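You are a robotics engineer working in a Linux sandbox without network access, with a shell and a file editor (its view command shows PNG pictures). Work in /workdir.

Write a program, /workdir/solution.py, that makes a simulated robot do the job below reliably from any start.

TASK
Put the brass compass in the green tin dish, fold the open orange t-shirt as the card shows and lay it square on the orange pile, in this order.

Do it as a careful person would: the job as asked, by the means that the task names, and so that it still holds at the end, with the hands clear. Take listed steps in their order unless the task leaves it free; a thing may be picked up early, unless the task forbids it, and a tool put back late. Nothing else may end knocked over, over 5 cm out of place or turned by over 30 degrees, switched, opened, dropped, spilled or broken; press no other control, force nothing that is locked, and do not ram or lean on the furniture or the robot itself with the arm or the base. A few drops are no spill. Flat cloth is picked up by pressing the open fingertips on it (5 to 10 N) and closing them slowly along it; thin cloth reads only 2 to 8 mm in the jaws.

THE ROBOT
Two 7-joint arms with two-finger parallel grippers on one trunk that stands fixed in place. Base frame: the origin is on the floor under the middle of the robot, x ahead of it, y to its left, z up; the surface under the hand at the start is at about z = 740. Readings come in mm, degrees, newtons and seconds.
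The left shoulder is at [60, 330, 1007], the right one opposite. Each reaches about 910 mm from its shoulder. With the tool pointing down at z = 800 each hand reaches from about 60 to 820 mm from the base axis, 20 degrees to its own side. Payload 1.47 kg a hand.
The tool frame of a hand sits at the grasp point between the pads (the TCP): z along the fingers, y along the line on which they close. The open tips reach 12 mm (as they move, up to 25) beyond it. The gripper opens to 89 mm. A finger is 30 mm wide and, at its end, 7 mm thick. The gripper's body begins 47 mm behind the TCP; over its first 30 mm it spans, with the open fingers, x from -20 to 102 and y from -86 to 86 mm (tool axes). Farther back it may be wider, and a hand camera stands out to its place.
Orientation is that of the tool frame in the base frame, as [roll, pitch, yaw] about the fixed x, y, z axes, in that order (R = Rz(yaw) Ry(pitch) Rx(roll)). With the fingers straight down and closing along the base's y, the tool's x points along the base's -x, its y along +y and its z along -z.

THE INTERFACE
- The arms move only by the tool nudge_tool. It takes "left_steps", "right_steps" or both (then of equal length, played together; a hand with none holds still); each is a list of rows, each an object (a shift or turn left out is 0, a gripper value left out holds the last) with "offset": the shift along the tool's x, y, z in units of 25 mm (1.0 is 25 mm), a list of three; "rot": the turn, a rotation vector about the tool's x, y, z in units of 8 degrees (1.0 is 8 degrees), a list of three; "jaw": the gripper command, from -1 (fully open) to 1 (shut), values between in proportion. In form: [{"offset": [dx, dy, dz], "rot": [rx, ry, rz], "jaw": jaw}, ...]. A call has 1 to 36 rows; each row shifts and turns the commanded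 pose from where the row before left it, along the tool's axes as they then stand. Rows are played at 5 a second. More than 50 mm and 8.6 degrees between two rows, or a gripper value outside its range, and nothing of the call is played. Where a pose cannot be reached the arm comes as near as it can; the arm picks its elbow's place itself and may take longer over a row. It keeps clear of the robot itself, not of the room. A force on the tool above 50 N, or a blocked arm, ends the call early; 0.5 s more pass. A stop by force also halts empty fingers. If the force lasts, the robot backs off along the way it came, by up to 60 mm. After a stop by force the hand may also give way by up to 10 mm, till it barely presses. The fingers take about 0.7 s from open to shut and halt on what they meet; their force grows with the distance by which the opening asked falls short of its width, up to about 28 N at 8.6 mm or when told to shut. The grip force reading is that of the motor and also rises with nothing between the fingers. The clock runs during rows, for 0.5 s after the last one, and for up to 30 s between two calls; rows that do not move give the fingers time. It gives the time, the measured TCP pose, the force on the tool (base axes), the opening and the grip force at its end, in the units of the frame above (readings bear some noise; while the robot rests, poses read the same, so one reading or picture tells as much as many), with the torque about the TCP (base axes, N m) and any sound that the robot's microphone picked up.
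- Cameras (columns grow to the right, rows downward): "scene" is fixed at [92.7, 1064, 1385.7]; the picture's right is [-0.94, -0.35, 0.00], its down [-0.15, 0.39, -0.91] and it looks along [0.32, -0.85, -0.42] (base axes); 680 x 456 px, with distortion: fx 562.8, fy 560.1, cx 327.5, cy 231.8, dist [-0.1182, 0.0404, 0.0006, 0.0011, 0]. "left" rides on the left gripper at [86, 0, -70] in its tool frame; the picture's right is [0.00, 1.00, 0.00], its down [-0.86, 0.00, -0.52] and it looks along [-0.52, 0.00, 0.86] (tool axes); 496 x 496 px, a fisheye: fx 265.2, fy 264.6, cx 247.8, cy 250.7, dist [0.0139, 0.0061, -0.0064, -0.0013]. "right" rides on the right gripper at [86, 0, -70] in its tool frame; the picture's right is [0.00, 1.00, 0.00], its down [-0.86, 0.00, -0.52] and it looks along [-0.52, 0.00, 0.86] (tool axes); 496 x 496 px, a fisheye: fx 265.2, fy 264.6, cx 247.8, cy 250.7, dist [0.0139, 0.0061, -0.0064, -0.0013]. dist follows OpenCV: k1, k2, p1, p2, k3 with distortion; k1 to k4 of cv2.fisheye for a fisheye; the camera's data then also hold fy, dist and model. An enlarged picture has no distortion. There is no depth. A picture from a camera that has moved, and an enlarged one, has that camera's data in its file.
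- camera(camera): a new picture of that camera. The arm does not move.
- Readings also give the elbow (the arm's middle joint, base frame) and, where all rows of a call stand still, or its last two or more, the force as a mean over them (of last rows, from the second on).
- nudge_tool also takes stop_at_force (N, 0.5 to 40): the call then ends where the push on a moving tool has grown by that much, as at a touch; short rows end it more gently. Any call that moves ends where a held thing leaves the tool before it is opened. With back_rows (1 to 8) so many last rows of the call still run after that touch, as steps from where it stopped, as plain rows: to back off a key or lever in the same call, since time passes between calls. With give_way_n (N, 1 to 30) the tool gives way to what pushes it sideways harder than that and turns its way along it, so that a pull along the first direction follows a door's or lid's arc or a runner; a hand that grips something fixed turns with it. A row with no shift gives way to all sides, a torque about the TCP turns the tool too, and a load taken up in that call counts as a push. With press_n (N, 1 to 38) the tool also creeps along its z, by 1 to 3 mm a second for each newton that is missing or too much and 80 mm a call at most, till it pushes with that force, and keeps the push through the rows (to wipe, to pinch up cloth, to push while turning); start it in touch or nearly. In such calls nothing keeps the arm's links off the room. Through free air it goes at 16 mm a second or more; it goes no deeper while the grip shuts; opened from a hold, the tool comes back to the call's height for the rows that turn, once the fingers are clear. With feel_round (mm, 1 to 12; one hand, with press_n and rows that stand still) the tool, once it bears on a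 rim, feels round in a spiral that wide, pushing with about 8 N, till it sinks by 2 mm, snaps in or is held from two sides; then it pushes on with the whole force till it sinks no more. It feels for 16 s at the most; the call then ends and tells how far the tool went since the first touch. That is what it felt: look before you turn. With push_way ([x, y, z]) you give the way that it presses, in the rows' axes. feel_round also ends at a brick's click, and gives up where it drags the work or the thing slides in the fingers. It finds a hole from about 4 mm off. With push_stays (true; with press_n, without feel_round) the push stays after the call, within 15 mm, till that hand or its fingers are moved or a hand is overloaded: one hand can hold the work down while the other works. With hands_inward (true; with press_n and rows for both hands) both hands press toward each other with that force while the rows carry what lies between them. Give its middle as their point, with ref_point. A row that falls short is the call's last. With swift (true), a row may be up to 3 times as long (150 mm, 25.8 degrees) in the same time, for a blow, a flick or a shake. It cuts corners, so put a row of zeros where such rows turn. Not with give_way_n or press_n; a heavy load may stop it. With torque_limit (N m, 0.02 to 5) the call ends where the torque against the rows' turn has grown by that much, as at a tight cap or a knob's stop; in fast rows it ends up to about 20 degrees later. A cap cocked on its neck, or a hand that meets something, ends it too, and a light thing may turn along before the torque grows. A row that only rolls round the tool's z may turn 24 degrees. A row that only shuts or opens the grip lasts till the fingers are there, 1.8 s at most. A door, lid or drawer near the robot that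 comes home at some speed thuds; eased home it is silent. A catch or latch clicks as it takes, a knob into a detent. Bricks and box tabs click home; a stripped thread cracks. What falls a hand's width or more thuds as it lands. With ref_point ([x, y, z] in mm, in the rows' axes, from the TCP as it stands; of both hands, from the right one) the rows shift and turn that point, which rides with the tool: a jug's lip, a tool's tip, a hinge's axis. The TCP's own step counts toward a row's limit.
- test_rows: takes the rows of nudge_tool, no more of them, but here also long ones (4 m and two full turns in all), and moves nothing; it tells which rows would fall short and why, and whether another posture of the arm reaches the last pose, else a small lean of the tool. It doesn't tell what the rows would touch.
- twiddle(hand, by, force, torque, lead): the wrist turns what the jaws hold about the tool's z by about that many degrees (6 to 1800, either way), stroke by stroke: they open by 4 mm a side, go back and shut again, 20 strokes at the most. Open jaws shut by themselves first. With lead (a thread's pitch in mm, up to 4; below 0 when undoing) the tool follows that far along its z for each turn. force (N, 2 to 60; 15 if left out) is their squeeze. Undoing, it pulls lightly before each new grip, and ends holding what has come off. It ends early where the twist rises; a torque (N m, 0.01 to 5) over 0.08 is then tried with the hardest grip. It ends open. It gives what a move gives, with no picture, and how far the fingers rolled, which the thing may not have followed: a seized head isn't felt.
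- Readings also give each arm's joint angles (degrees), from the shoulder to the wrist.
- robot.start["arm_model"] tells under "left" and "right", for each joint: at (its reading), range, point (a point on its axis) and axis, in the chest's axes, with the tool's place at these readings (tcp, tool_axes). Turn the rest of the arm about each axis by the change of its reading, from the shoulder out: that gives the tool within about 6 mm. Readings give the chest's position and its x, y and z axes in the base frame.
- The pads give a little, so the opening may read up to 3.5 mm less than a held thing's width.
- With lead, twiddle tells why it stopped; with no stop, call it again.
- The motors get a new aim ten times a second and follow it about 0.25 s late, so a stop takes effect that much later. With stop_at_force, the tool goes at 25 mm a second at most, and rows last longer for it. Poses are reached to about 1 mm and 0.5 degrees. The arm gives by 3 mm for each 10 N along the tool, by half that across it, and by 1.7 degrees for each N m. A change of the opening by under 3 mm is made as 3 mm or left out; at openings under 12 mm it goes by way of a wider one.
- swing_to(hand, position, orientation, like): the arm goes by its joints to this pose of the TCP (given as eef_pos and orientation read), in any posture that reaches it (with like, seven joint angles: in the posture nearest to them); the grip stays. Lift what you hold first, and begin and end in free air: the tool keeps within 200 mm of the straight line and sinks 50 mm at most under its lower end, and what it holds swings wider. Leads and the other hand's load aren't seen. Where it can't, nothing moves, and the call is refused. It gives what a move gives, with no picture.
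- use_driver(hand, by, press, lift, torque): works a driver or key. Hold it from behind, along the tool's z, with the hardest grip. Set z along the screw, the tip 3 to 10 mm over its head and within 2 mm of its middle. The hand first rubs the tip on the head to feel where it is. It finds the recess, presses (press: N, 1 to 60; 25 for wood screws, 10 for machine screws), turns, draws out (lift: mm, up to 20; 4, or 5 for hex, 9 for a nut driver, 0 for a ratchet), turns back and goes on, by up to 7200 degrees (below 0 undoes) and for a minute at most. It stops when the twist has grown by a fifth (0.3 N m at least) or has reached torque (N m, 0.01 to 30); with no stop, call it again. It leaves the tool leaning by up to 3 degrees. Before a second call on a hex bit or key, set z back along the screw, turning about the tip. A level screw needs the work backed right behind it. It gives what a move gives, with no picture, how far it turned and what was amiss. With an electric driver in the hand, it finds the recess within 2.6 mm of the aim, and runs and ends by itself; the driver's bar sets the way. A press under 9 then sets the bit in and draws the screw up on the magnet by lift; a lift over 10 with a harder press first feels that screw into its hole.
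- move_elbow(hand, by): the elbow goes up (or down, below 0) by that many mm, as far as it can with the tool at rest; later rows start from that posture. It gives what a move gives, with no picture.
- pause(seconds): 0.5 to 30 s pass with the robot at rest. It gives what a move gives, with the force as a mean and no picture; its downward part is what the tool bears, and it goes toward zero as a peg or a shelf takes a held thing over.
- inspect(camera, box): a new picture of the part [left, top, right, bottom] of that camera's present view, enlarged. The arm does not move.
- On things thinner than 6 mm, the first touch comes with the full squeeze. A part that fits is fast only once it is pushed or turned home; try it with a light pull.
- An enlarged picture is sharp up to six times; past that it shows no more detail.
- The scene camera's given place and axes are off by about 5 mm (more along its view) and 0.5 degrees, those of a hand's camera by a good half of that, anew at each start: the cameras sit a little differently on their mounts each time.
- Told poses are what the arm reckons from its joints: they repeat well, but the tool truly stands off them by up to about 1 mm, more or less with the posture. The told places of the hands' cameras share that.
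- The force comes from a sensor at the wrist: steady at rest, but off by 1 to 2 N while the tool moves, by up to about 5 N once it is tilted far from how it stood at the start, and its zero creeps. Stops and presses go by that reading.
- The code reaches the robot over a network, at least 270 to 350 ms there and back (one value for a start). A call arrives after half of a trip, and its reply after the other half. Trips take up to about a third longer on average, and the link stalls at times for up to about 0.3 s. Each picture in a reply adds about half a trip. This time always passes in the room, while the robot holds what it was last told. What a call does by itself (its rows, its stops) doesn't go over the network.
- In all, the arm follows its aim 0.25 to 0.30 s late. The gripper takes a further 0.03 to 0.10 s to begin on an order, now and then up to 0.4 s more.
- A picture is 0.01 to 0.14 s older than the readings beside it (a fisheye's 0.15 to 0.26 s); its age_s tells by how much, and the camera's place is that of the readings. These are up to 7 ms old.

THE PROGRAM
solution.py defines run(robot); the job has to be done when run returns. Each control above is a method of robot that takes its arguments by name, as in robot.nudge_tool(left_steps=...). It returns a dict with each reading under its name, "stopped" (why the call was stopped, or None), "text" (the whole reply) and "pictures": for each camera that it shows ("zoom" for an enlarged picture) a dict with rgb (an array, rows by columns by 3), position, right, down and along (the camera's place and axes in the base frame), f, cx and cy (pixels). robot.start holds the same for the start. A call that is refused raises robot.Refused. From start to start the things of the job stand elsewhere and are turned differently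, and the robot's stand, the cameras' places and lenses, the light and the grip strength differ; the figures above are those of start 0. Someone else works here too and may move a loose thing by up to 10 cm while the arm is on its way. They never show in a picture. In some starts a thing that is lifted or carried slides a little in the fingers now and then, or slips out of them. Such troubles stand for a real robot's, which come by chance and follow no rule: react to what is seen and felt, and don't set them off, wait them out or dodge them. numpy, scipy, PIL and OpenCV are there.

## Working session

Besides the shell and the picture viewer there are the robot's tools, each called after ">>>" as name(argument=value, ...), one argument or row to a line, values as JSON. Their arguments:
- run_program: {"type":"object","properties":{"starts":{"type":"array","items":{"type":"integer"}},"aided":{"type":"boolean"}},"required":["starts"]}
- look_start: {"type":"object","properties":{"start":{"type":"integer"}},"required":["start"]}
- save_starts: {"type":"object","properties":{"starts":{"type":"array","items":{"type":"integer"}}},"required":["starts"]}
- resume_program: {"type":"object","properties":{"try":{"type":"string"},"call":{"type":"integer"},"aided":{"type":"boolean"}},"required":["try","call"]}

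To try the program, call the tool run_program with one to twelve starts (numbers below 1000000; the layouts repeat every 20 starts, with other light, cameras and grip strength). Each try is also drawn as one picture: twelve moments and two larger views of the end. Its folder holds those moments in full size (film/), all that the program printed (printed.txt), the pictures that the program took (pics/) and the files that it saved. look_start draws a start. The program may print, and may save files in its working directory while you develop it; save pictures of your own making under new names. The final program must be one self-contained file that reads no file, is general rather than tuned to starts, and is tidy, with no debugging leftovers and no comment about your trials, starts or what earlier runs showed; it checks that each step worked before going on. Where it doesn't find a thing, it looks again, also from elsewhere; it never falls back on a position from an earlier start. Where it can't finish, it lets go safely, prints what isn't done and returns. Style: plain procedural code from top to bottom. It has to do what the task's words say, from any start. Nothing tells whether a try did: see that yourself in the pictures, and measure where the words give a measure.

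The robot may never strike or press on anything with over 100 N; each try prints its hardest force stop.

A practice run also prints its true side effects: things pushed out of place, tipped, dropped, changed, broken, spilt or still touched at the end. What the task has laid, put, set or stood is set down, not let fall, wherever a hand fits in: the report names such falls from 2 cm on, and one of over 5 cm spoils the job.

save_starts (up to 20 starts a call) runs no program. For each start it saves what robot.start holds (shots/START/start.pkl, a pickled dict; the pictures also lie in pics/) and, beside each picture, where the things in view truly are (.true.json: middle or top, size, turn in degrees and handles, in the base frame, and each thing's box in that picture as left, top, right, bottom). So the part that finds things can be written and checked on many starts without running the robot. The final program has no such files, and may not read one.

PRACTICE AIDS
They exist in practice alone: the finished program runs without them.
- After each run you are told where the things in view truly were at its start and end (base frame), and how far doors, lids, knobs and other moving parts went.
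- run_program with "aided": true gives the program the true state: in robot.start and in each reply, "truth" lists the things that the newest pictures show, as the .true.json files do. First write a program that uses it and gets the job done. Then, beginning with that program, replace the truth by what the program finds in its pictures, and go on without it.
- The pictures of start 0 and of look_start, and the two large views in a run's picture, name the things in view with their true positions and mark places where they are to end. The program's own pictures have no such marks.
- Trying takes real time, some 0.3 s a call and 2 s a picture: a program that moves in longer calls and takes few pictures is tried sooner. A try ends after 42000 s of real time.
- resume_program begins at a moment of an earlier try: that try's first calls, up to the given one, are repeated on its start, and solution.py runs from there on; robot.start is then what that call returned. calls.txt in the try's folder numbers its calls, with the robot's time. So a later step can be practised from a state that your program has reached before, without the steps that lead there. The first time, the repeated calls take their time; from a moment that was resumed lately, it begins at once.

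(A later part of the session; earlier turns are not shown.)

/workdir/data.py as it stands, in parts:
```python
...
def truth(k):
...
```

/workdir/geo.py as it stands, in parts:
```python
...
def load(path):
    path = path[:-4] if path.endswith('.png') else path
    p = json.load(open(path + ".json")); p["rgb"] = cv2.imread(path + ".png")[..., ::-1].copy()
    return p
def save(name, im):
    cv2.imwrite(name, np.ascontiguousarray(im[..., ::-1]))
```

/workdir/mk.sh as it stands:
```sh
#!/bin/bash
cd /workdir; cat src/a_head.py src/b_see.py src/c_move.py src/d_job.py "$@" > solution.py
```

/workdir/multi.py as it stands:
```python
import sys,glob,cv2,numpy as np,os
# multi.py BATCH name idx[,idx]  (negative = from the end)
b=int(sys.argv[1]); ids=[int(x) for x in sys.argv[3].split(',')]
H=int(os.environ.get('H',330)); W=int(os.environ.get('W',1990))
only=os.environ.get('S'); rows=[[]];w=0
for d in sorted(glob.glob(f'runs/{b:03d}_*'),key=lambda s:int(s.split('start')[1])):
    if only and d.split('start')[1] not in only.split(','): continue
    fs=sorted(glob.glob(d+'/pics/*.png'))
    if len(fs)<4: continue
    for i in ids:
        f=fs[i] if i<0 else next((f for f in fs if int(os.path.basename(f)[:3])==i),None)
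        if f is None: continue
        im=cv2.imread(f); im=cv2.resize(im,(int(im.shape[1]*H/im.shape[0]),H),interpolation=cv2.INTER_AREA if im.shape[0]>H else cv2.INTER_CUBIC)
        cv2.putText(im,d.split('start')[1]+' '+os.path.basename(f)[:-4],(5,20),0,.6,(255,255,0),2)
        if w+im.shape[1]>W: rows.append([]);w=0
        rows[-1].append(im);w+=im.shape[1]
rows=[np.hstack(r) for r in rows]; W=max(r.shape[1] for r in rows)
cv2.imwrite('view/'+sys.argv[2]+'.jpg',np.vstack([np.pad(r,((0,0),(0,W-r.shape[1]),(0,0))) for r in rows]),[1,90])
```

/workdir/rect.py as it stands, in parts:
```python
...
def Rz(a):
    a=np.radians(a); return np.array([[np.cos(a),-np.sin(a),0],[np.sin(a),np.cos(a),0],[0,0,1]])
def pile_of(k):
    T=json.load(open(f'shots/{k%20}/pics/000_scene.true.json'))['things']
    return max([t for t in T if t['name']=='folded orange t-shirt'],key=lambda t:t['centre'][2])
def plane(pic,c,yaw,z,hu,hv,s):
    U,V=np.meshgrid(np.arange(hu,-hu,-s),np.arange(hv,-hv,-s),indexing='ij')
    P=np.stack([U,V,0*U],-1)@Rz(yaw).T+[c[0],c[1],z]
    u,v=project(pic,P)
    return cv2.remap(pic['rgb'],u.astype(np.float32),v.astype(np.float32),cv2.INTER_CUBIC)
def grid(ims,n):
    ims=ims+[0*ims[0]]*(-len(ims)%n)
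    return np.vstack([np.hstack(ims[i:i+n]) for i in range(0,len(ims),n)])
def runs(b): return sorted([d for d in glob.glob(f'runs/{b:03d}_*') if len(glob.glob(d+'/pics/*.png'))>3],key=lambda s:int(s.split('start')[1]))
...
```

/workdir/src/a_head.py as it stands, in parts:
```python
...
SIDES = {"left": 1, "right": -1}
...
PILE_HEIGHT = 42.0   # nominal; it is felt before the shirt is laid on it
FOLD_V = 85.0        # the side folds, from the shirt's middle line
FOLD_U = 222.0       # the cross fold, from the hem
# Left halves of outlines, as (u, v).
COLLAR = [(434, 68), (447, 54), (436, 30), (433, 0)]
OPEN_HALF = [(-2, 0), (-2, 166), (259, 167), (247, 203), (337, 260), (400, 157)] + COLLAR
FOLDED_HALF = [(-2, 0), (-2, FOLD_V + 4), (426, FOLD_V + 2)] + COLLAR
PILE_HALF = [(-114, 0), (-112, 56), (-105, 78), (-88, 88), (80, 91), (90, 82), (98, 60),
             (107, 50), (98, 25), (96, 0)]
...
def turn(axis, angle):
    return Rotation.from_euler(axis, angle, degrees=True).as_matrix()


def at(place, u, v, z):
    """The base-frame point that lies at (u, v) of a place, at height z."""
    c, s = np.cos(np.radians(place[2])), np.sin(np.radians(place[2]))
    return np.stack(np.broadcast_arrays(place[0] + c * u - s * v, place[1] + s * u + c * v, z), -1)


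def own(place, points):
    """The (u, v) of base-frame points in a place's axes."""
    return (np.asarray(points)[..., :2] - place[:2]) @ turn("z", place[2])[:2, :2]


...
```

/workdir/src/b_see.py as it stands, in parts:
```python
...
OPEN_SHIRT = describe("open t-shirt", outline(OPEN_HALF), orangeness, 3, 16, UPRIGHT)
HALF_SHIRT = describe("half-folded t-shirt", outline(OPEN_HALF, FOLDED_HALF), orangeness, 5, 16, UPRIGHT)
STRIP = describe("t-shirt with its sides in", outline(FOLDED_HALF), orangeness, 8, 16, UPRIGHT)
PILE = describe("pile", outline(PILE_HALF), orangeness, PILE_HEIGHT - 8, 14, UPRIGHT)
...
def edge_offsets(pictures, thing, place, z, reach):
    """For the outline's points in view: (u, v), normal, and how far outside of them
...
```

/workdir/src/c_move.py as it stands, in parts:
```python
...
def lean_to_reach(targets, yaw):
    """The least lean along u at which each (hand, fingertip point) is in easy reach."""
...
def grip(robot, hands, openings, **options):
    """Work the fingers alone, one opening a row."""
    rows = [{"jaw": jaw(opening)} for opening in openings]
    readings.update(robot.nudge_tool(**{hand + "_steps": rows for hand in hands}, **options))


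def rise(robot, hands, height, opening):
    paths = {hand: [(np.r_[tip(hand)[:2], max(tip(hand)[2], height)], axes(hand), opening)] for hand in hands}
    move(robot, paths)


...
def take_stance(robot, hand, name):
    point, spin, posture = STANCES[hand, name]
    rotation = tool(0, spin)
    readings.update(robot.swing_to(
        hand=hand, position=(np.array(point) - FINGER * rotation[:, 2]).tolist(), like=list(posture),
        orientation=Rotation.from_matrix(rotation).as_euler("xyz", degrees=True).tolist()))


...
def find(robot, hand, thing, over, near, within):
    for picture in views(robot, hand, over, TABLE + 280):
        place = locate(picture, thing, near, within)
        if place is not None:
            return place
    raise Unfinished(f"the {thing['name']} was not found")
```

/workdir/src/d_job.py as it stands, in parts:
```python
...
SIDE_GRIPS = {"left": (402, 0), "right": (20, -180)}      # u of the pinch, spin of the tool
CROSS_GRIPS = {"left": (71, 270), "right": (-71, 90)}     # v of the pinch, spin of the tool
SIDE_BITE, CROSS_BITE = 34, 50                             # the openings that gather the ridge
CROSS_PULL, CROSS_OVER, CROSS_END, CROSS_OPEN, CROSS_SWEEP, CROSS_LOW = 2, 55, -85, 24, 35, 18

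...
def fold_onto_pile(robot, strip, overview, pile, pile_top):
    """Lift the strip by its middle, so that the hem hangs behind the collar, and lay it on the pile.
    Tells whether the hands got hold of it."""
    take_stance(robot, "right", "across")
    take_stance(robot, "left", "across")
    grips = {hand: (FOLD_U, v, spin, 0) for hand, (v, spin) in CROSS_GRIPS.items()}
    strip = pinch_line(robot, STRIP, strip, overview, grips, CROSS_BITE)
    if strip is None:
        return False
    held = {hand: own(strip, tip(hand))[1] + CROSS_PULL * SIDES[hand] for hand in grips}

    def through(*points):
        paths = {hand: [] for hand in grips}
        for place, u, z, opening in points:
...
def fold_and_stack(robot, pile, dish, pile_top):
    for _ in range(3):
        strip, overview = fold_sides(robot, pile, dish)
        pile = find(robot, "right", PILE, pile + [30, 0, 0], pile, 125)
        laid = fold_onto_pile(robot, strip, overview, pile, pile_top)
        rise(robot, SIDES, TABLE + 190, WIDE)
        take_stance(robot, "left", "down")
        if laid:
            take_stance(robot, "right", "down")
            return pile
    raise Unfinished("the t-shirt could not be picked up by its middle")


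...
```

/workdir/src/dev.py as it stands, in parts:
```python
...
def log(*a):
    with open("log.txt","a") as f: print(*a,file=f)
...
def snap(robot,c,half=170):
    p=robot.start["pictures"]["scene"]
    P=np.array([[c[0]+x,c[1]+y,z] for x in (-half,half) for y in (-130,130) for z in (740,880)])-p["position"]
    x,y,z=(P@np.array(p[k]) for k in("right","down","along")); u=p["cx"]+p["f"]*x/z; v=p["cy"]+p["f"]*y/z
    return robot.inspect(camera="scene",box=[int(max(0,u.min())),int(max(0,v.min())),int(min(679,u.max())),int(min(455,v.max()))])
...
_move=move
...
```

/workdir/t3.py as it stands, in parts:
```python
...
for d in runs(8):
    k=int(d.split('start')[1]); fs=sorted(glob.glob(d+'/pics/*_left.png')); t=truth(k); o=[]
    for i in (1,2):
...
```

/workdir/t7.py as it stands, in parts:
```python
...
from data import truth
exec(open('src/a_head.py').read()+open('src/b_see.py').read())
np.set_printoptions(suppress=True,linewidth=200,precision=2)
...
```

View /workdir/view/a.jpg

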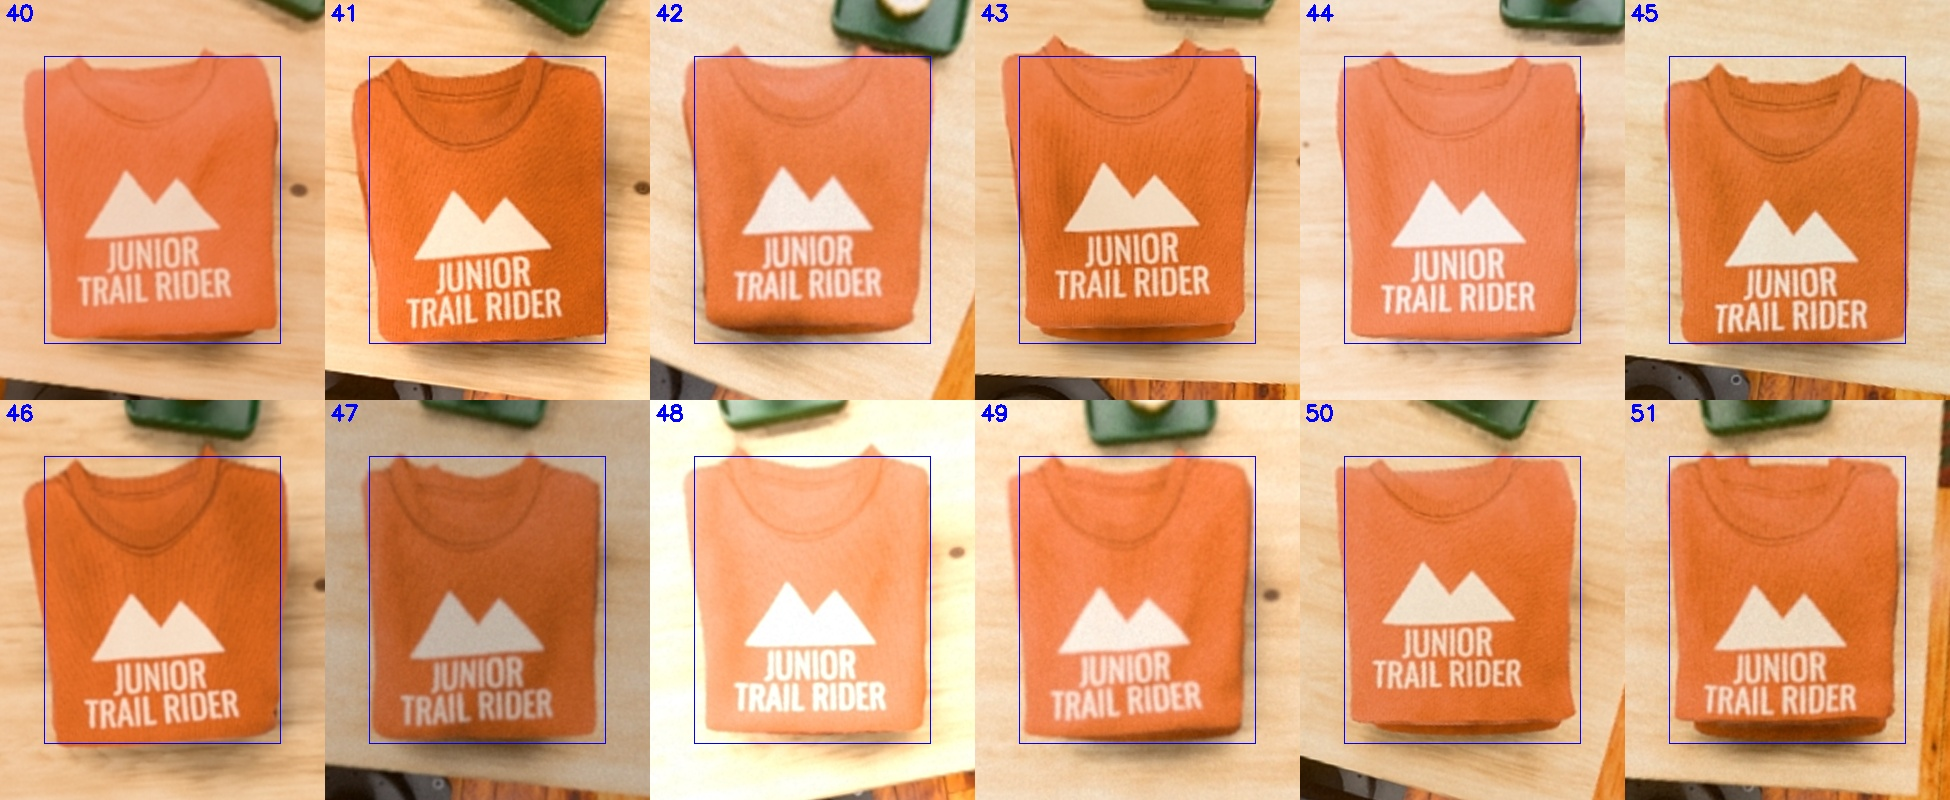

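View /workdir/view/b.jpg

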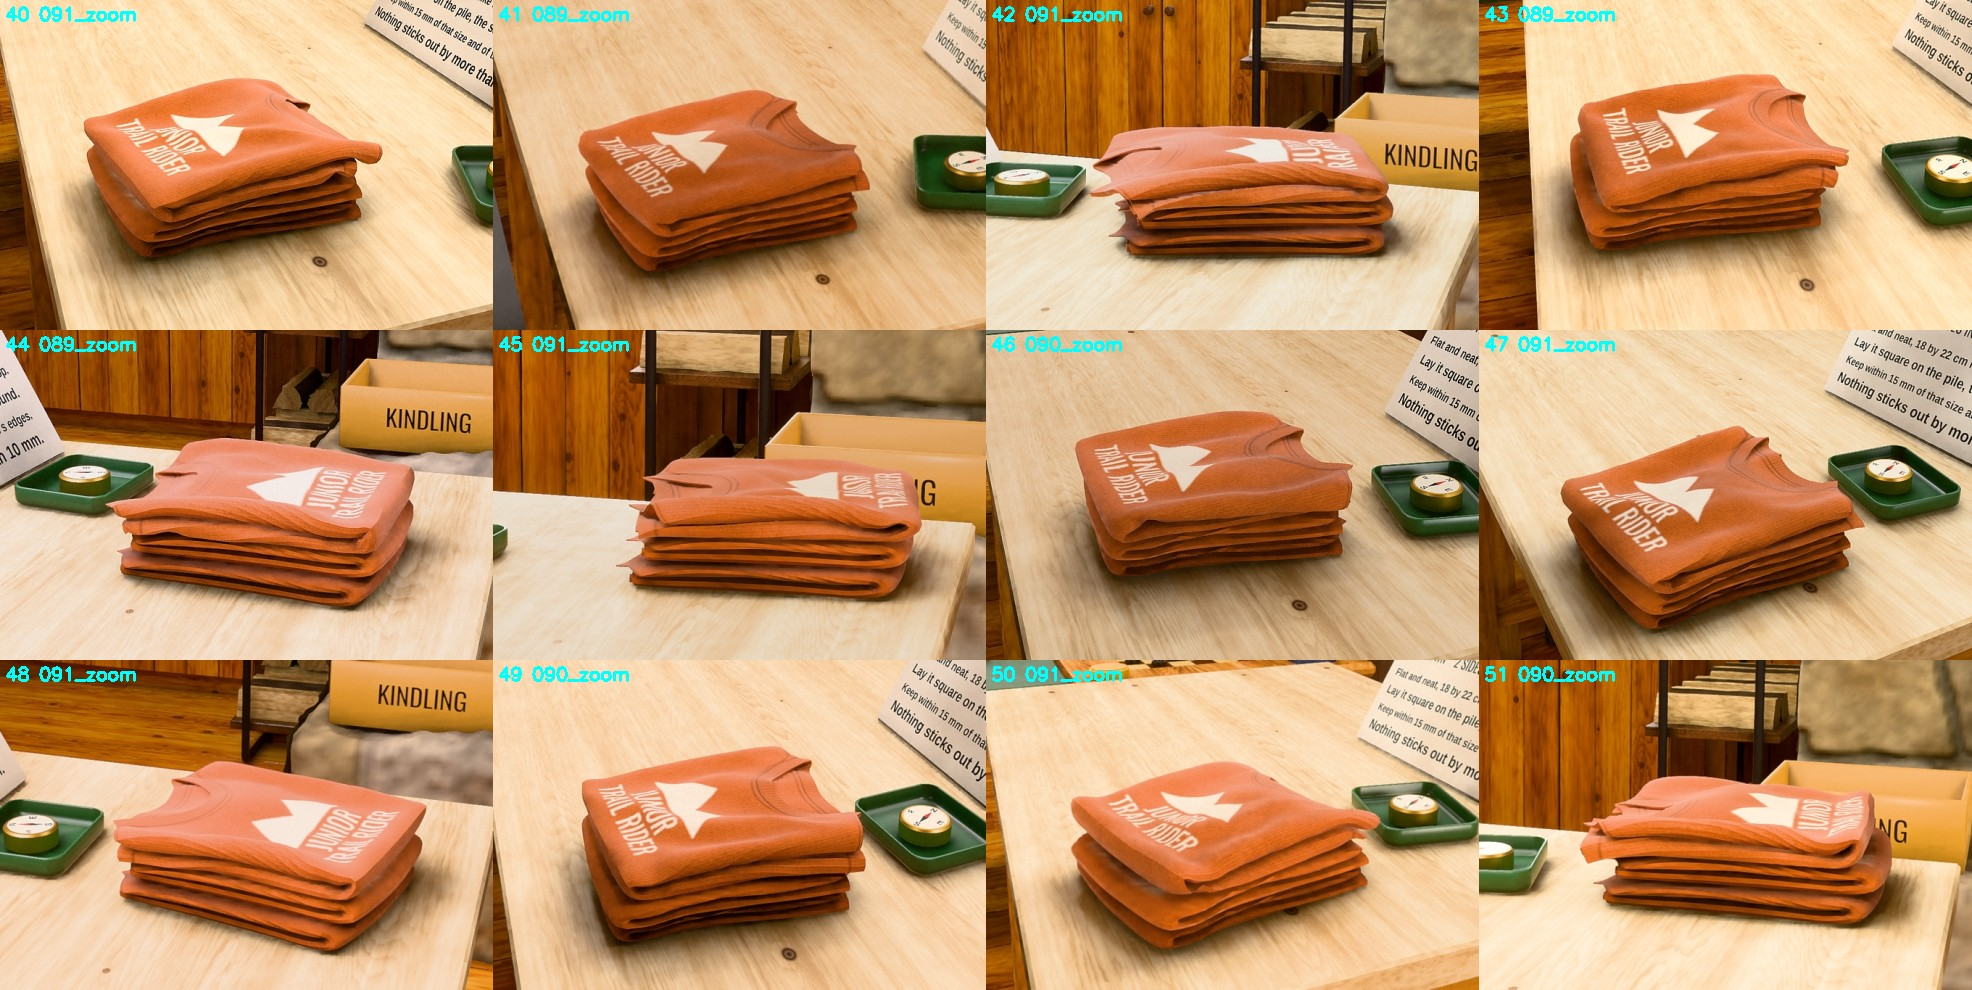

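```bash
cd /workdir; cat > strips.py <<'E'
import sys,re
from rect import *
b=int(sys.argv[1]); ims=[]
for d in runs(b):
    L=open(d+'/log.txt').read(); k=d.split('start')[1]
    what=sys.argv[2] if len(sys.argv)>2 else 'S'
    m=re.findall(r'locate t-shirt with its sides in \[(.*?)\]' if what=='S' else r'locate half-folded t-shirt \[(.*?)\]',L)
    if not m: continue
    p=np.array(m[-1].split(),float)
    ov=[f for f in sorted(glob.glob(d+'/pics/*_left.png')) if load(f)['position'][2]>1140 and abs(load(f)['position'][1]-210)<15 and not os.path.basename(f).startswith('000')]
    f=ov[2] if what=='S' else ov[1]
    c=np.r_[p[:2],0]+Rz(p[2])@[220,0 if what=='S' else 60,0]; s=.8
    hv=130 if what=='S' else 200
    im=plane(load(f),c,p[2],747,250,hv,s); o=0 if what=='S' else 60
    for v,col in ((89,(0,0,255)),(0,(0,200,0)),(-89,(0,0,255))): cv2.line(im,(int((hv+o-v)/s),0),(int((hv+o-v)/s),999),col,1)
    for u in (0,222,433): cv2.line(im,(0,int((470-u)/s)),(999,int((470-u)/s)),(0,0,255),1)
    cv2.putText(im,k+' %.1f'%p[2],(5,20),0,.7,(0,0,255),2); ims.append(im)
save('view/a.jpg',grid(ims,6 if what=='S' else 4))
E
python3 strips.py 13 S; cut -c1-175 runs/013_start40/log.txt | sed -n '25,200p'
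```

```text
   locate dish [ 667.5 -203.   -18.9]
   locate compass [ 627.9 -195.6    3.7]
   locate compass [ 667.4 -200.8   -0.9]
19 feel_pile_top/move/move t=37.1 real=96 | l [ 449  109 1065] [ 180    0 -180] F[0 0 0] gap 88.8 g 0 | r [ 411 -120  832] [-180    0 -180] F[0 0 0] gap 0.0 g 20 right joints 
20 touch_down/move/move t=39.8 real=104 | l [ 449  109 1065] [ 180    0 -180] F[0 0 0] gap 88.8 g 0 | r [ 412 -120  805] [-180    0 -180] F[0 0 1] gap 0.0 g 20 right joints al
21 rise/move/move t=41.6 real=111 | l [ 449  109 1065] [ 180    0 -180] F[0 0 0] gap 88.8 g 0 | r [ 412 -121  956] [-180    0 -180] F[0 0 0] gap 88.8 g 0 right joints allow a 
22 fold_and_stack/fold_sides/take_stance t=46.2 real=120 | l [ 449  109 1065] [ 180    0 -180] F[0 0 0] gap 88.8 g 0 | r [ 350 -140  975] [180   0   0] F[0 0 0] gap 88.8 g 0
23 views/move/move t=47.7 real=123 | l [ 420  210 1080] [-180    0 -180] F[0 0 0] gap 88.8 g 0 | r [ 351 -140  975] [180   0   0] F[0 0 0] gap 88.8 g 0 left joints allow a tur
24 look_at_shirt/views/photo camera {'camera': 'left'}
   locate open t-shirt [269.5 239.6   6.9]
25 pinch_line/move/move t=51.9 real=135 | l [679 204 858] [ 180    0 -173] F[0 0 0] gap 34.4 g 0 | r [299 158 858] [180   0   7] F[0 0 0] gap 34.0 g 0 left joints allow a turn
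26 fold_side/pinch_line/photo camera {'camera': 'left'}
27 fold_side/pinch_line/photo camera {'camera': 'right'}
   fit 2 [ 3.9 -2.7  0.4] [0.68 0.97]
   fit 3 [ 2.  -1.3  0.2] [1.68 0.99]
28 pinch_line/move/move t=55.1 real=171 | l [681 203 770] [ 180    0 -173] F[0 0 0] gap 34.4 g 0 | r [302 156 771] [-180    0    7] F[0 0 0] gap 34.0 g 0 left joints allow a t
29 fold_side/pinch_line/grip t=61.8 real=654 | l [683 203 767] [ 180    0 -173] F[-1  0  8] gap 6.3 g 4 | r [304 159 767] [-180    0    7] F[0 0 7] gap 4.1 g 28 left joints al
30 pinch_line/move/move t=63.6 real=743 | l [681 204 789] [ 180    0 -173] F[0 0 0] gap 3.7 g 28 | r [303 157 789] [-180    0    7] F[0 0 0] gap 4.1 g 28 left joints allow a t
31 fold_side/move/move t=66.6 real=876 | l [656 292 940] [ 180    0 -173] F[0 0 0] gap 3.7 g 28 | r [273 244 939] [-180    0    7] F[1 0 0] gap 4.1 g 28 left joints allow a tu
32 fold_side/move/move t=70.5 real=1029 | l [678 103 779] [ 180    0 -173] F[0 0 0] gap 3.7 g 28 | r [296  55 779] [-180    0    7] F[0 0 0] gap 4.1 g 28 left joints allow a t
33 fold_side/move/move t=72.8 real=1105 | l [683  68 782] [ 180    0 -173] F[0 0 0] gap 15.5 g 0 | r [300  20 780] [-180    0    7] F[0 0 0] gap 15.9 g 0 left joints allow a t
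34 fold_side/move/move t=74.1 real=1124 | l [683  69 855] [ 180    0 -173] F[ 0  0 -1] gap 33.7 g 0 | r [301  20 856] [-180    0    7] F[0 0 0] gap 34.0 g 0 left joints allow 
35 fold_side/move/move t=77.2 real=1131 | l [ 421  211 1080] [-180    0  180] F[0 0 0] gap 88.8 g 0 | r [ 350 -140  977] [180   0   0] F[0 0 0] gap 88.8 g 0 left joints allow 
36 look_at_shirt/views/photo camera {'camera': 'left'}
   locate open t-shirt None
   locate half-folded t-shirt [264.9 121.9   6.5]
37 pinch_line/move/move t=81.8 real=1144 | l [655 252 861] [-180    0 -174] F[0 0 0] gap 34.0 g 0 | r [275 208 858] [180   0   6] F[0 0 0] gap 33.7 g 0 left joints allow a tur
38 fold_side/pinch_line/photo camera {'camera': 'left'}
39 fold_side/pinch_line/photo camera {'camera': 'right'}
   fit 2 [ 6.1 -4.3  0.6] [0.85 0.95]
   fit 3 [ 3.8 -2.2  0.4] [1.82 0.97]
40 pinch_line/move/move t=85.2 real=1174 | l [657 252 772] [-180    0 -173] F[0 0 0] gap 34.0 g 0 | r [278 207 772] [180   0   7] F[0 0 0] gap 33.7 g 0 left joints allow a tur
41 fold_side/pinch_line/grip t=91.8 real=1477 | l [659 251 767] [ 180    0 -173] F[-1  0  7] gap 6.3 g 4 | r [279 209 767] [180   0   7] F[0 0 7] gap 5.5 g 4 left joints allow
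42 pinch_line/move/move t=93.7 real=1559 | l [657 252 789] [ 180    0 -173] F[0 0 0] gap 3.7 g 28 | r [279 207 791] [180   0   7] F[1 0 0] gap 5.5 g 4 left joints allow a turn
43 fold_side/move/move t=96.9 real=1684 | l [678  95 924] [ 180    0 -173] F[-1  0  0] gap 3.7 g 28 | r [296  49 923] [180   0   7] F[1 0 0] gap 5.5 g 3 left joints allow a tu
44 fold_side/move/move t=100.5 real=1822 | l [659 255 778] [ 180    0 -173] F[0 0 0] gap 3.7 g 28 | r [276 209 780] [180   0   7] F[1 0 0] gap 5.5 g 4 left joints allow a turn
45 fold_side/move/move t=102.9 real=1898 | l [656 290 782] [ 180    0 -173] F[0 0 0] gap 15.5 g 0 | r [272 243 780] [180   0   7] F[0 0 0] gap 15.5 g 0 left joints allow a tur
46 fold_side/move/move t=105.0 real=1910 | l [654 289 857] [ 180    0 -173] F[0 0 0] gap 33.7 g 0 | r [273 243 857] [180   0   7] F[0 0 0] gap 33.7 g 0 left joints allow a tur
47 fold_side/move/move t=109.0 real=1919 | l [ 420  210 1079] [ 180    0 -180] F[0 0 0] gap 88.8 g 0 | r [ 351 -140  974] [-180    0    0] F[0 0 0] gap 88.8 g 0 left joints al
48 look_at_shirt/views/photo camera {'camera': 'left'}
   locate open t-shirt None
   locate half-folded t-shirt None
   locate t-shirt with its sides in [259.2 131.5   7.4]
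49 views/move/move t=112.3 real=1930 | l [ 420  210 1079] [ 180    0 -180] F[0 0 0] gap 88.8 g 0 | r [ 441 -120 1045] [-180    0    0] F[0 0 0] gap 88.8 g 0 right joints allow
50 find/views/photo camera {'camera': 'right'}
   locate pile [ 423.7 -126.4    6.9]
   STRIP 259.2 131.5 7.4
51 fold_onto_pile/fold_onto_pile/take_stance t=116.6 real=1944 | l [ 420  210 1079] [ 180    0 -180] F[0 0 0] gap 88.8 g 0 | r [450 -80 945] [180   0 -90] F[0 0 0] gap 88.8 g 
52 fold_onto_pile/fold_onto_pile/take_stance t=122.8 real=1963 | l [480 300 946] [-180    0   90] F[0 0 0] gap 88.8 g 0 | r [450 -80 945] [180   0 -90] F[0 0 0] gap 88.8 g 0
53 pinch_line/move/move t=124.9 real=1968 | l [470 230 862] [180   0  97] F[0 0 0] gap 50.0 g 0 | r [489  89 863] [180   0 -83] F[0 0 0] gap 50.0 g 0 left joints allow a turn 
54 fold_onto_pile/pinch_line/photo camera {'camera': 'left'}
55 fold_onto_pile/pinch_line/photo camera {'camera': 'right'}
   fit 2 [-0.1 -0.  -0.2] [1.55 0.92]
   fit 3 [ 0.1 -0.1 -0.1] [2.47 0.92]
56 pinch_line/move/move t=127.3 real=1986 | l [471 230 775] [180   0  97] F[0 0 0] gap 50.0 g 0 | r [490  90 776] [-180    0  -82] F[0 0 0] gap 50.0 g 0 left joints allow a tu
57 fold_onto_pile/pinch_line/grip t=134.0 real=2355 | l [473 230 769] [180   0  98] F[-1  0  8] gap 6.7 g 24 | r [491  90 769] [-180    0  -82] F[0 0 7] gap 7.0 g 11 left join
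58 pinch_line/move/move t=135.2 real=2417 | l [470 230 794] [180   0  98] F[ 0  0 -1] gap 6.7 g 24 | r [489  89 792] [-180    0  -82] F[0 0 0] gap 6.7 g 11 left joints allow a
59 fold_onto_pile/move/move t=139.2 real=2618 | l [ 470  232 1021] [180   0  97] F[ 0 -1  0] gap 6.7 g 25 | r [ 488   87 1022] [-180    0  -83] F[ 0  1 -1] gap 6.7 g 11 left j
60 fold_onto_pile/move/move t=143.1 real=2793 | l [ 583  -33 1009] [180   0  97] F[ 0 -1  0] gap 6.7 g 25 | r [ 600 -180 1006] [180   0 -83] F[0 1 0] gap 6.7 g 10 left joints 
61 fold_onto_pile/move/snap inspect {'camera': 'scene', 'box': [159, 214, 487, 427]}
62 fold_onto_pile/move/move t=148.3 real=3052 | l [330 -63 823] [180   0  97] F[ 1 -1  0] gap 6.7 g 24 | r [ 348 -210  823] [-180    0  -83] F[1 1 0] gap 7.0 g 11 left joints 
63 fold_onto_pile/move/snap inspect {'camera': 'scene', 'box': [159, 214, 487, 427]}
64 fold_onto_pile/move/move t=151.1 real=3166 | l [296 -68 826] [-180    0   97] F[0 0 0] gap 24.1 g 0 | r [ 313 -214  826] [180   0 -83] F[0 0 0] gap 24.1 g 0 left joints all
65 fold_onto_pile/move/move t=153.3 real=3199 | l [415 -53 986] [-180    0   97] F[ 0 -1  0] gap 23.7 g 0 | r [ 434 -200  986] [180   0 -83] F[ 0 -1  0] gap 24.1 g 0 left join
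66 rise/move/move t=155.4 real=3203 | l [415 -53 986] [180   0  97] F[0 0 0] gap 88.4 g 0 | r [ 433 -199  986] [180   0 -83] F[0 0 0] gap 88.8 g 0 left joints allow a turn abo
67 run/fold_and_stack/take_stance t=162.6 real=3220 | l [ 420  200 1080] [-180    0  180] F[0 0 0] gap 88.4 g 0 | r [ 433 -199  986] [180   0 -83] F[0 0 0] gap 88.8 g 0
68 run/fold_and_stack/take_stance t=168.6 real=3233 | l [ 420  200 1080] [-180    0  180] F[0 0 0] gap 88.4 g 0 | r [ 400 -180 1045] [ 180    0 -180] F[0 0 0] gap 88.8 g 0
69 run/check_stack/snap inspect {'camera': 'scene', 'box': [173, 215, 473, 423]}
   final top 815.0 pile_top 780.3 pile [ 423.7 -126.4    6.9] centre [-5.  5.] corners [[86.0, 42.0], [83.0, -40.0], [34.0, 8.0], [54.0, -36.0]] neck [108.  17.]
   PILE 423.7 -126.4 6.9 780.3
70 views/move/move t=170.5 real=3238 | l [ 420  200 1080] [-180    0  180] F[0 0 0] gap 88.4 g 0 | r [ 423 -126 1064] [-180    0 -180] F[0 0 0] gap 88.8 g 0 right joints allow
71 check_stack/views/photo camera {'camera': 'right'}
72 rise/move/move t=171.9 real=3242 | l [ 420  200 1080] [-180    0  180] F[0 0 0] gap 88.4 g 0 | r [ 424 -127 1064] [ 180    0 -180] F[0 0 0] gap 88.8 g 0 left joints allow a
73 rise/move/move t=173.1 real=3246 | l [ 420  200 1080] [-180    0  180] F[0 0 0] gap 88.4 g 0 | r [ 424 -127 1064] [ 180    0 -180] F[0 0 0] gap 88.8 g 0 right joints allow 
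```

View /workdir/view/a.jpg

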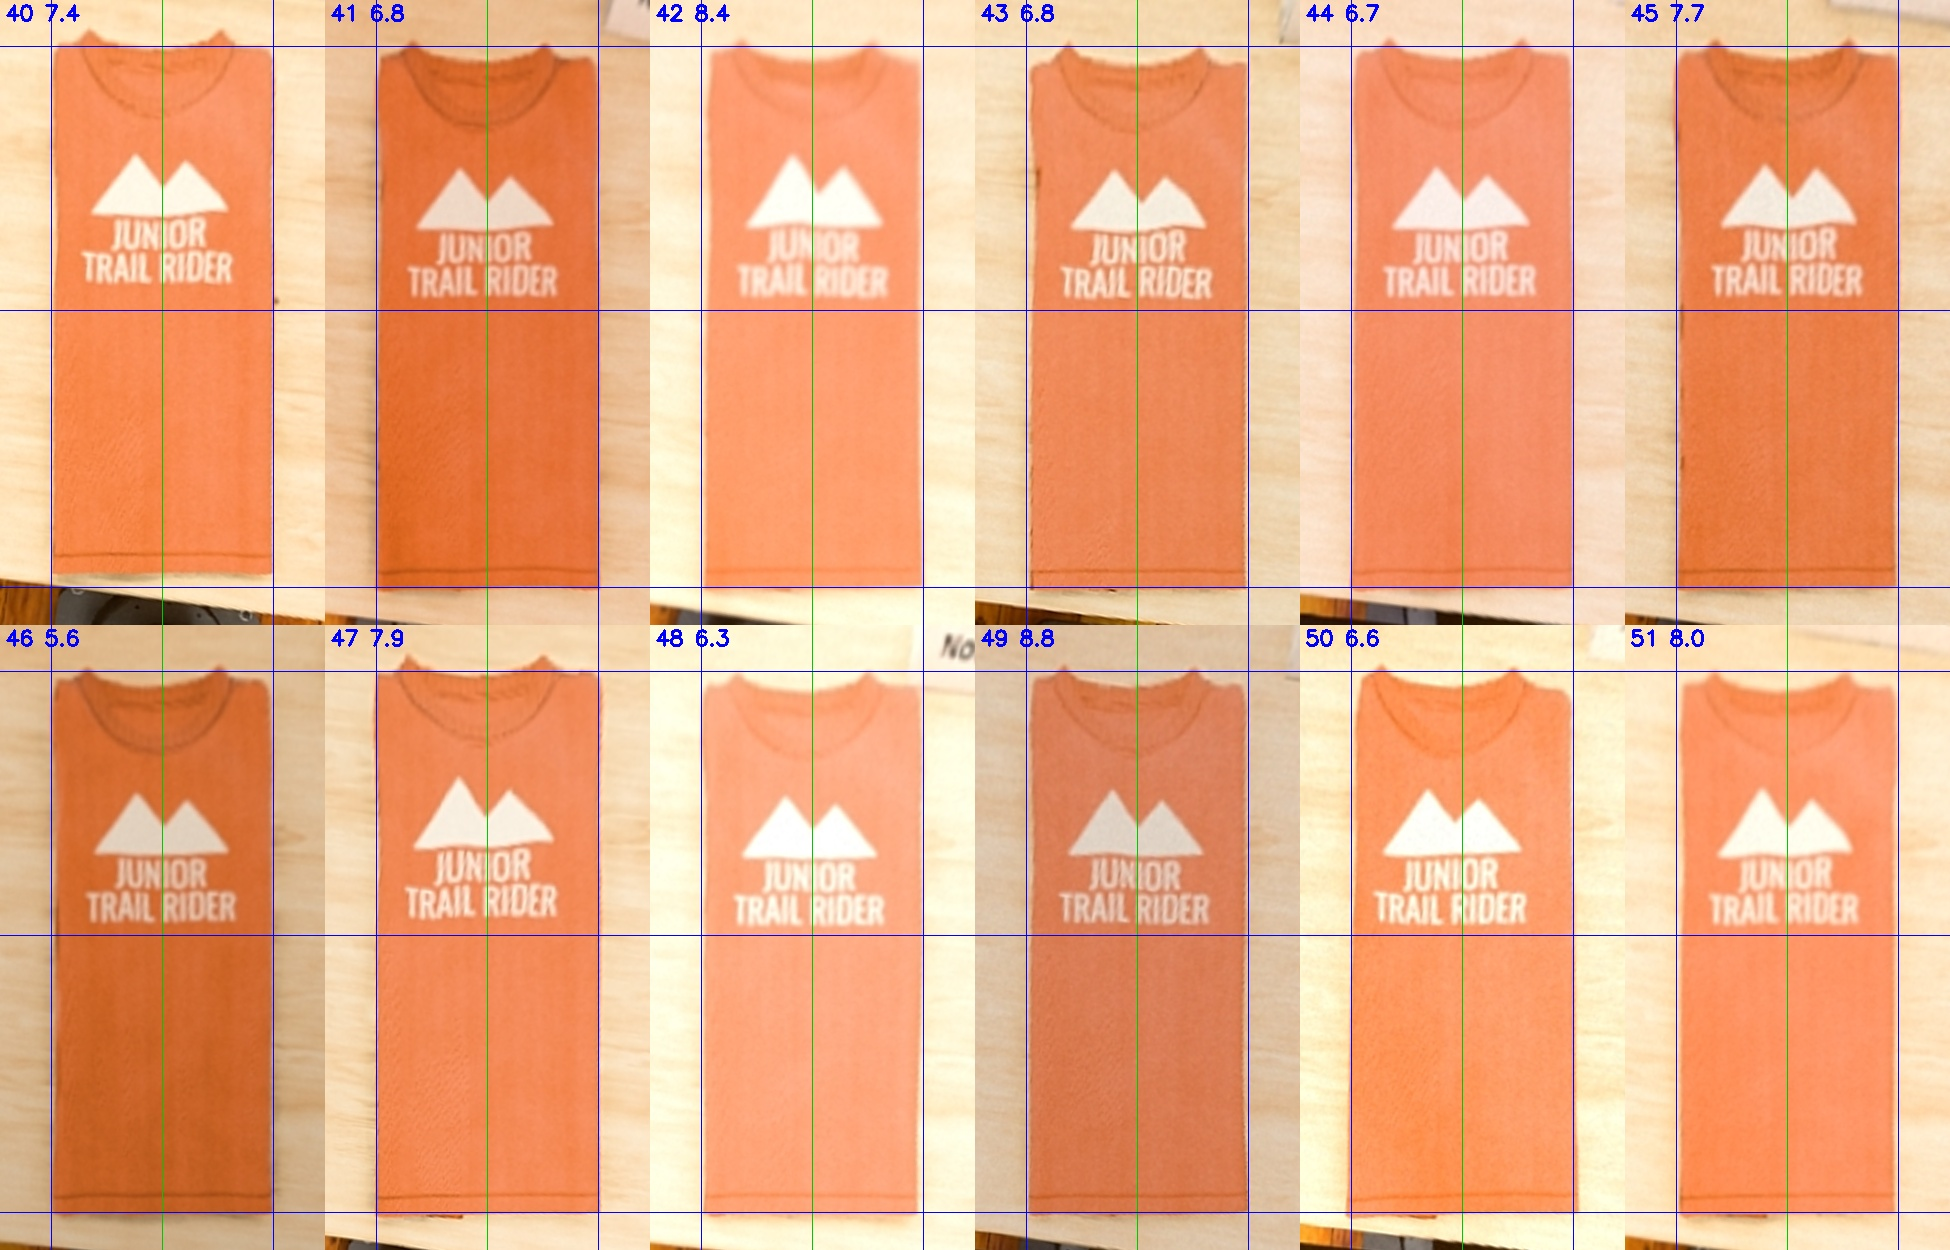

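```bash
cd /workdir; H=420 S=40,41,44,45,48,50 python3 multi.py 13 b -4,-3,-2
```

```text
(no output)
```

View /workdir/view/b.jpg

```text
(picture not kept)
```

```bash
cd /workdir; cat > meas.py <<'E'
# meas.py BATCH [idx]: outline of the finished shirt in the true top-pile frame, from the last right picture
import sys,re
from rect import *
def measure(d,idx=-1):
    k=int(d.split('start')[1]); t=pile_of(k); f=sorted(glob.glob(d+'/pics/*_right.png'))[idx]
    s=.5; im=plane(load(f),t['centre'],t['yaw']+90,797,170,150,s).astype(float)
    o=(im[...,1]/(im[...,0]+1)); core=np.median(o[280:400,140:170]); bg=np.median(np.r_[o[200:500,:20].ravel(),o[200:500,-20:].ravel()])
    m=((o<(core+min(bg,.9))/2)&(im[...,0]>70)).astype(np.uint8); m=cv2.morphologyEx(m,cv2.MORPH_OPEN,np.ones((5,5)))
    m[600:]=0
    n,lab,st,_=cv2.connectedComponentsWithStats(m); big=(lab==1+st[1:,4].argmax()).astype(np.uint8)
    c=max(cv2.findContours(big,cv2.RETR_EXTERNAL,cv2.CHAIN_APPROX_NONE)[0],key=cv2.contourArea); F=np.zeros_like(big); cv2.drawContours(F,[c],0,1,-1)
    def row(u): j=np.nonzero(F[int((170-u)/s)])[0]; return (150-j.min()*s,150-j.max()*s) if len(j) else (np.nan,np.nan)
    def col(v): i=np.nonzero(F[:,int((150-v)/s)])[0]; return 170-i.min()*s,170-i.max()*s
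    W=cv2.erode(F,np.ones((13,13)))&(1-big); i,j=np.nonzero(W); P=np.c_[170-i*s,150-j*s]
    # angle of the print from its row profile
    best=max(np.arange(-10,10,.25),key=lambda a:(np.histogram(P@[np.cos(np.radians(a)),np.sin(np.radians(a))],np.arange(-130,100,1.0))[0].astype(float)**2).sum())
    A,B,C=row(80),row(0),row(-80); L=open(d+'/log.txt').read() if os.path.exists(d+'/log.txt') else ''
    g=re.findall(r'final top (\S+)',L); var=re.findall(r'VARIANT (.*)',L)
    return [k,*A,*B,*C,A[0]-A[1],C[0]-C[1],col(70)[0],col(-70)[0],col(0)[0],col(45)[1],col(-45)[1],*P.mean(0),best,float(g[0]) if g else 0],var
if __name__=="__main__":
    print('start  L80  R80   L0   R0 L-80 R-80 Wcol Wfol farL farR farM nrL  nrR  pr_u pr_v  ang  top')
    R=[]
    for d in runs(int(sys.argv[1])):
        try: r,var=measure(d,int(sys.argv[2]) if len(sys.argv)>2 else -1)
        except Exception as e: print(d,'fail',e); continue
        R.append(r); print(' '.join('%4.0f'%x if i!=16 else '%4.1f'%x for i,x in enumerate(r)),*var)
    print('mean',' '.join('%4.0f'%x if i!=15 else '%4.1f'%x for i,x in enumerate(np.mean(R,0)[1:]))); print('sd  ',' '.join('%4.1f'%x for x in np.std(R,0)[1:]))
E
python3 meas.py 13; cat > t8.py <<'E'
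import re
from rect import *
exec(open('src/a_head.py').read()+open('src/b_see.py').read())
np.set_printoptions(suppress=True,linewidth=200,precision=1)
for d in runs(13):
    L=open(d+'/log.txt').read(); o=[]
    ov=[f for f in sorted(glob.glob(d+'/pics/*_left.png')) if load(f)['position'][2]>1140 and abs(load(f)['position'][1]-210)<15 and not os.path.basename(f).startswith('000')]
    for f,th in zip(ov,(OPEN_SHIRT,HALF_SHIRT,STRIP)):
        p=np.array(re.findall(r'locate '+th['name']+r' \[(.*?)\]',L)[-1].split(),float)
        P,N,O=edge_offsets([load(f)],th,p,740+th['height'],18)
        hem=np.nanmedian(O[N[:,0]<-.9]); col=np.nanmedian(O[(N[:,0]>.7)&(abs(P[:,1])<45)]); sh=np.nanmedian(O[(N[:,0]>.7)&(abs(P[:,1])>68)&(abs(P[:,1])<90)])
        le=np.nanmedian(O[N[:,1]>.95]); ri=np.nanmedian(O[N[:,1]<-.95])
        o.append(np.array([hem+col,hem+sh,le+ri]))
    print(d[-2:],*o)
E
python3 t8.py
```

```text
start  L80  R80   L0   R0 L-80 R-80 Wcol Wfol farL farR farM nrL  nrR  pr_u pr_v  ang  top
  40  109  -86   98  -88   89  -90  196  179  112  115  106 -111 -113  -35    7  4.0  815
  41  106  -91   99  -92   88  -94  198  182  111  106  100 -114 -113  -50    4  5.0  812
  42  103  -95   92  -88   86  -81  198  167  116  118  105 -108 -106  -32    3  2.2  813
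  43  106  -96   96  -88   88  -84  202  173  126  120  111 -112 -112  -30    4  2.2  815
  44   99  -94   92  -90   88  -90  194  178  110  108  100 -111 -112  -44    3  1.8  814
  45   95 -102   89  -98   84  -95  196  179   96   96   93 -115 -116  -58   -3  1.8  815
  46  110  -98   98  -96   88  -92  208  180  110  106  100 -116 -112  -53    2  4.2  814
  47   98  -88   92  -86   92  -86  186  177  114  100   98 -112 -111  -51    8  3.5  814
  48   99  -92   90  -91   84  -90  192  174  110  109  104 -106 -118  -46    2  0.8  814
  49  102  -90   96  -86   89  -84  192  173  114  110  102 -112 -112  -48   11  4.5  813
  50  100  -88   92  -86   89  -88  188  176  109  111  104 -106 -107  -25   12  1.2  813
  51   94  -86   88  -86   88  -84  180  172  110  107  107 -110 -110  -48    6  0.8  815
mean  102  -92   94  -90   88  -88  194  176  112  109  102 -111 -112  -43    5  2.7  814
sd    5.0  4.6  3.6  3.9  2.1  4.2  7.1  4.0  6.5  6.4  4.5  3.0  3.1  9.9  4.1  1.4  1.0
40 [-7.  -5.  -2.5] [-9. -7. -2.] [-15.5 -10.   -2. ]
41 [-4. -2. -2.] [-8. -5. -2.] [-14.   -5.5   0. ]
42 [-2.   0.5  0. ] [-6. -2.  2.] [-12.5  -6.   -6. ]
43 [-5. -3. -1.] [-11.  -8.  -2.] [-17.  -11.5  -5. ]
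44 [-2.   0.5  0. ] [-5. -2. -2.] [-12.  -4.  -2.]
45 [-2.   0.5 -1. ] [-5.  0. -1.] [-12.  -5.  -1.]
46 [-5. -4. -2.] [-8. -5. -2.] [-13.5  -6.   -3. ]
47 [5. 8. 4.] [1. 5. 4.] [-5.  1.  2.]
48 [-8.  -6.5 -4. ] [-11.  -7.  -3.] [-17.5  -9.5  -2. ]
49 [-7. -5. -4.] [-10.  -5.   0.] [-14.5  -6.5  -4. ]
50 [-3.5 -1.5 -2. ] [-7. -2.  6.] [-16.  -9.   2.]
51 [-7. -5. -4.] [-10.  -7.  -3.] [-17.5  -9.5  -6. ]
```

```bash
cd /workdir; python3 - <<'E'
s=open('src/a_head.py').read()
s=s.replace("FOLD_V = 85.0 ","FOLD_V = 82.0 ")
s=s.replace('''COLLAR = [(434, 68), (447, 54), (436, 30), (433, 0)]
OPEN_HALF = [(-2, 0), (-2, 166), (259, 167), (247, 203), (337, 260), (400, 157)] + COLLAR
FOLDED_HALF = [(-2, 0), (-2, FOLD_V + 4), (426, FOLD_V + 2)] + COLLAR
''','''OPEN_HALF = [(-1, 0), (-1, 166), (259, 166), (247, 203), (337, 260), (400, 157),
             (433, 68), (445, 54), (434, 30), (431, 0)]
FOLDED_HALF = [(-1, 0), (-1, FOLD_V + 3), (422, FOLD_V + 2), (426, 68), (437, 54), (424, 30), (421, 0)]
''')
open('src/a_head.py','w').write(s)
s=open('src/d_job.py').read()
s=s.replace('''    take_stance(robot, "right", "across")
    take_stance(robot, "left", "across")
''','''    take_stance(robot, "left", "across")
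''')
s=s.replace('''        pile = find(robot, "right", PILE, pile + [30, 0, 0], pile, 125)
''','''        take_stance(robot, "right", "across")
        pile = find(robot, "right", PILE, at(pile, -60, 86, 0), pile, 125)
''')
s=s.replace('"left": (71, 270), "right": (-71, 90)','"left": (68, 270), "right": (-68, 90)')
s=s.replace("= 2, 55, -85, 24, 35, 18","= 2, 55, -80, 24, 35, 18")
open('src/d_job.py','w').write(s)
s=open('src/dev.py').read()
s+='''_las=look_at_shirt
def look_at_shirt(robot):
    r=_las(robot); t=robot.truth.get("orange t-shirt")
    if t: log("   shirt",r[0]["name"],"top",t["top_z"],"corners",np.round(own(r[1],t["own_corners"])).tolist(),"neck",np.round(own(r[1],t["neck"])))
    return r
'''
open('src/dev.py','w').write(s)
E
cat > exp/v3.py <<'E'
def variant(robot,k):
    global CROSS_GRIPS,CROSS_PULL,tool,fold_onto_pile,check_stack
    import sys
    m=k%4; vh=(52,60,68,68)[m]; roll=(0,4,5,0)[m]
    log("VARIANT vh",vh,"roll",roll,"iron"*(m==3))
    CROSS_GRIPS={"left":(vh,270),"right":(-vh,90)}
    if roll: CROSS_PULL=0.5
    old=tool
    def t(yaw,spin=0,lean=0):
        if sys._getframe(1).f_code.co_name=="through" and spin in (270,90):
            return turn("z",yaw)@turn("y",-lean)@turn("x",-roll if spin==270 else roll)@old(0,spin)
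        return old(yaw,spin,lean)
    tool=t
    if m==3:
        f=fold_onto_pile
        def g(robot,strip,*a):
            take_stance(robot,"left","across")
            for u in (390,30):
                def P(z):
                    pts={h:at(strip,u,76*SIDES[h],z) for h in SIDES}; l=lean_to_reach(pts.items(),strip[2])
                    return {h:[(pts[h],old(strip[2],CROSS_GRIPS[h][1],l),16)] for h in SIDES}
                _move(robot,P(800)); _move(robot,P(748)); grip(robot,SIDES,[16]*4,press_n=15); _move(robot,P(800))
            return f(robot,strip,*a)
        fold_onto_pile=g
    if k<4:
        c=check_stack
        def cs(robot,pile,top):
            try: c(robot,pile,top)
            except Unfinished as e: print(e)
            for u,v in ((40,0),):
                _move(robot,{"right":[(at(pile,u,v,top+60),old(pile[2]),50),(at(pile,u,v,top+30),old(pile[2]),50)]}); grip(robot,["right"],[50]*4,press_n=8); rise(robot,["right"],top+100,50)
            snap(robot,pile); log("PATTED",robot.truth["orange t-shirt"]["top_z"])
        check_stack=cs
E
./mk.sh src/dev.py exp/v3.py; python3 -c "import solution"
```

```text
(no output)
```

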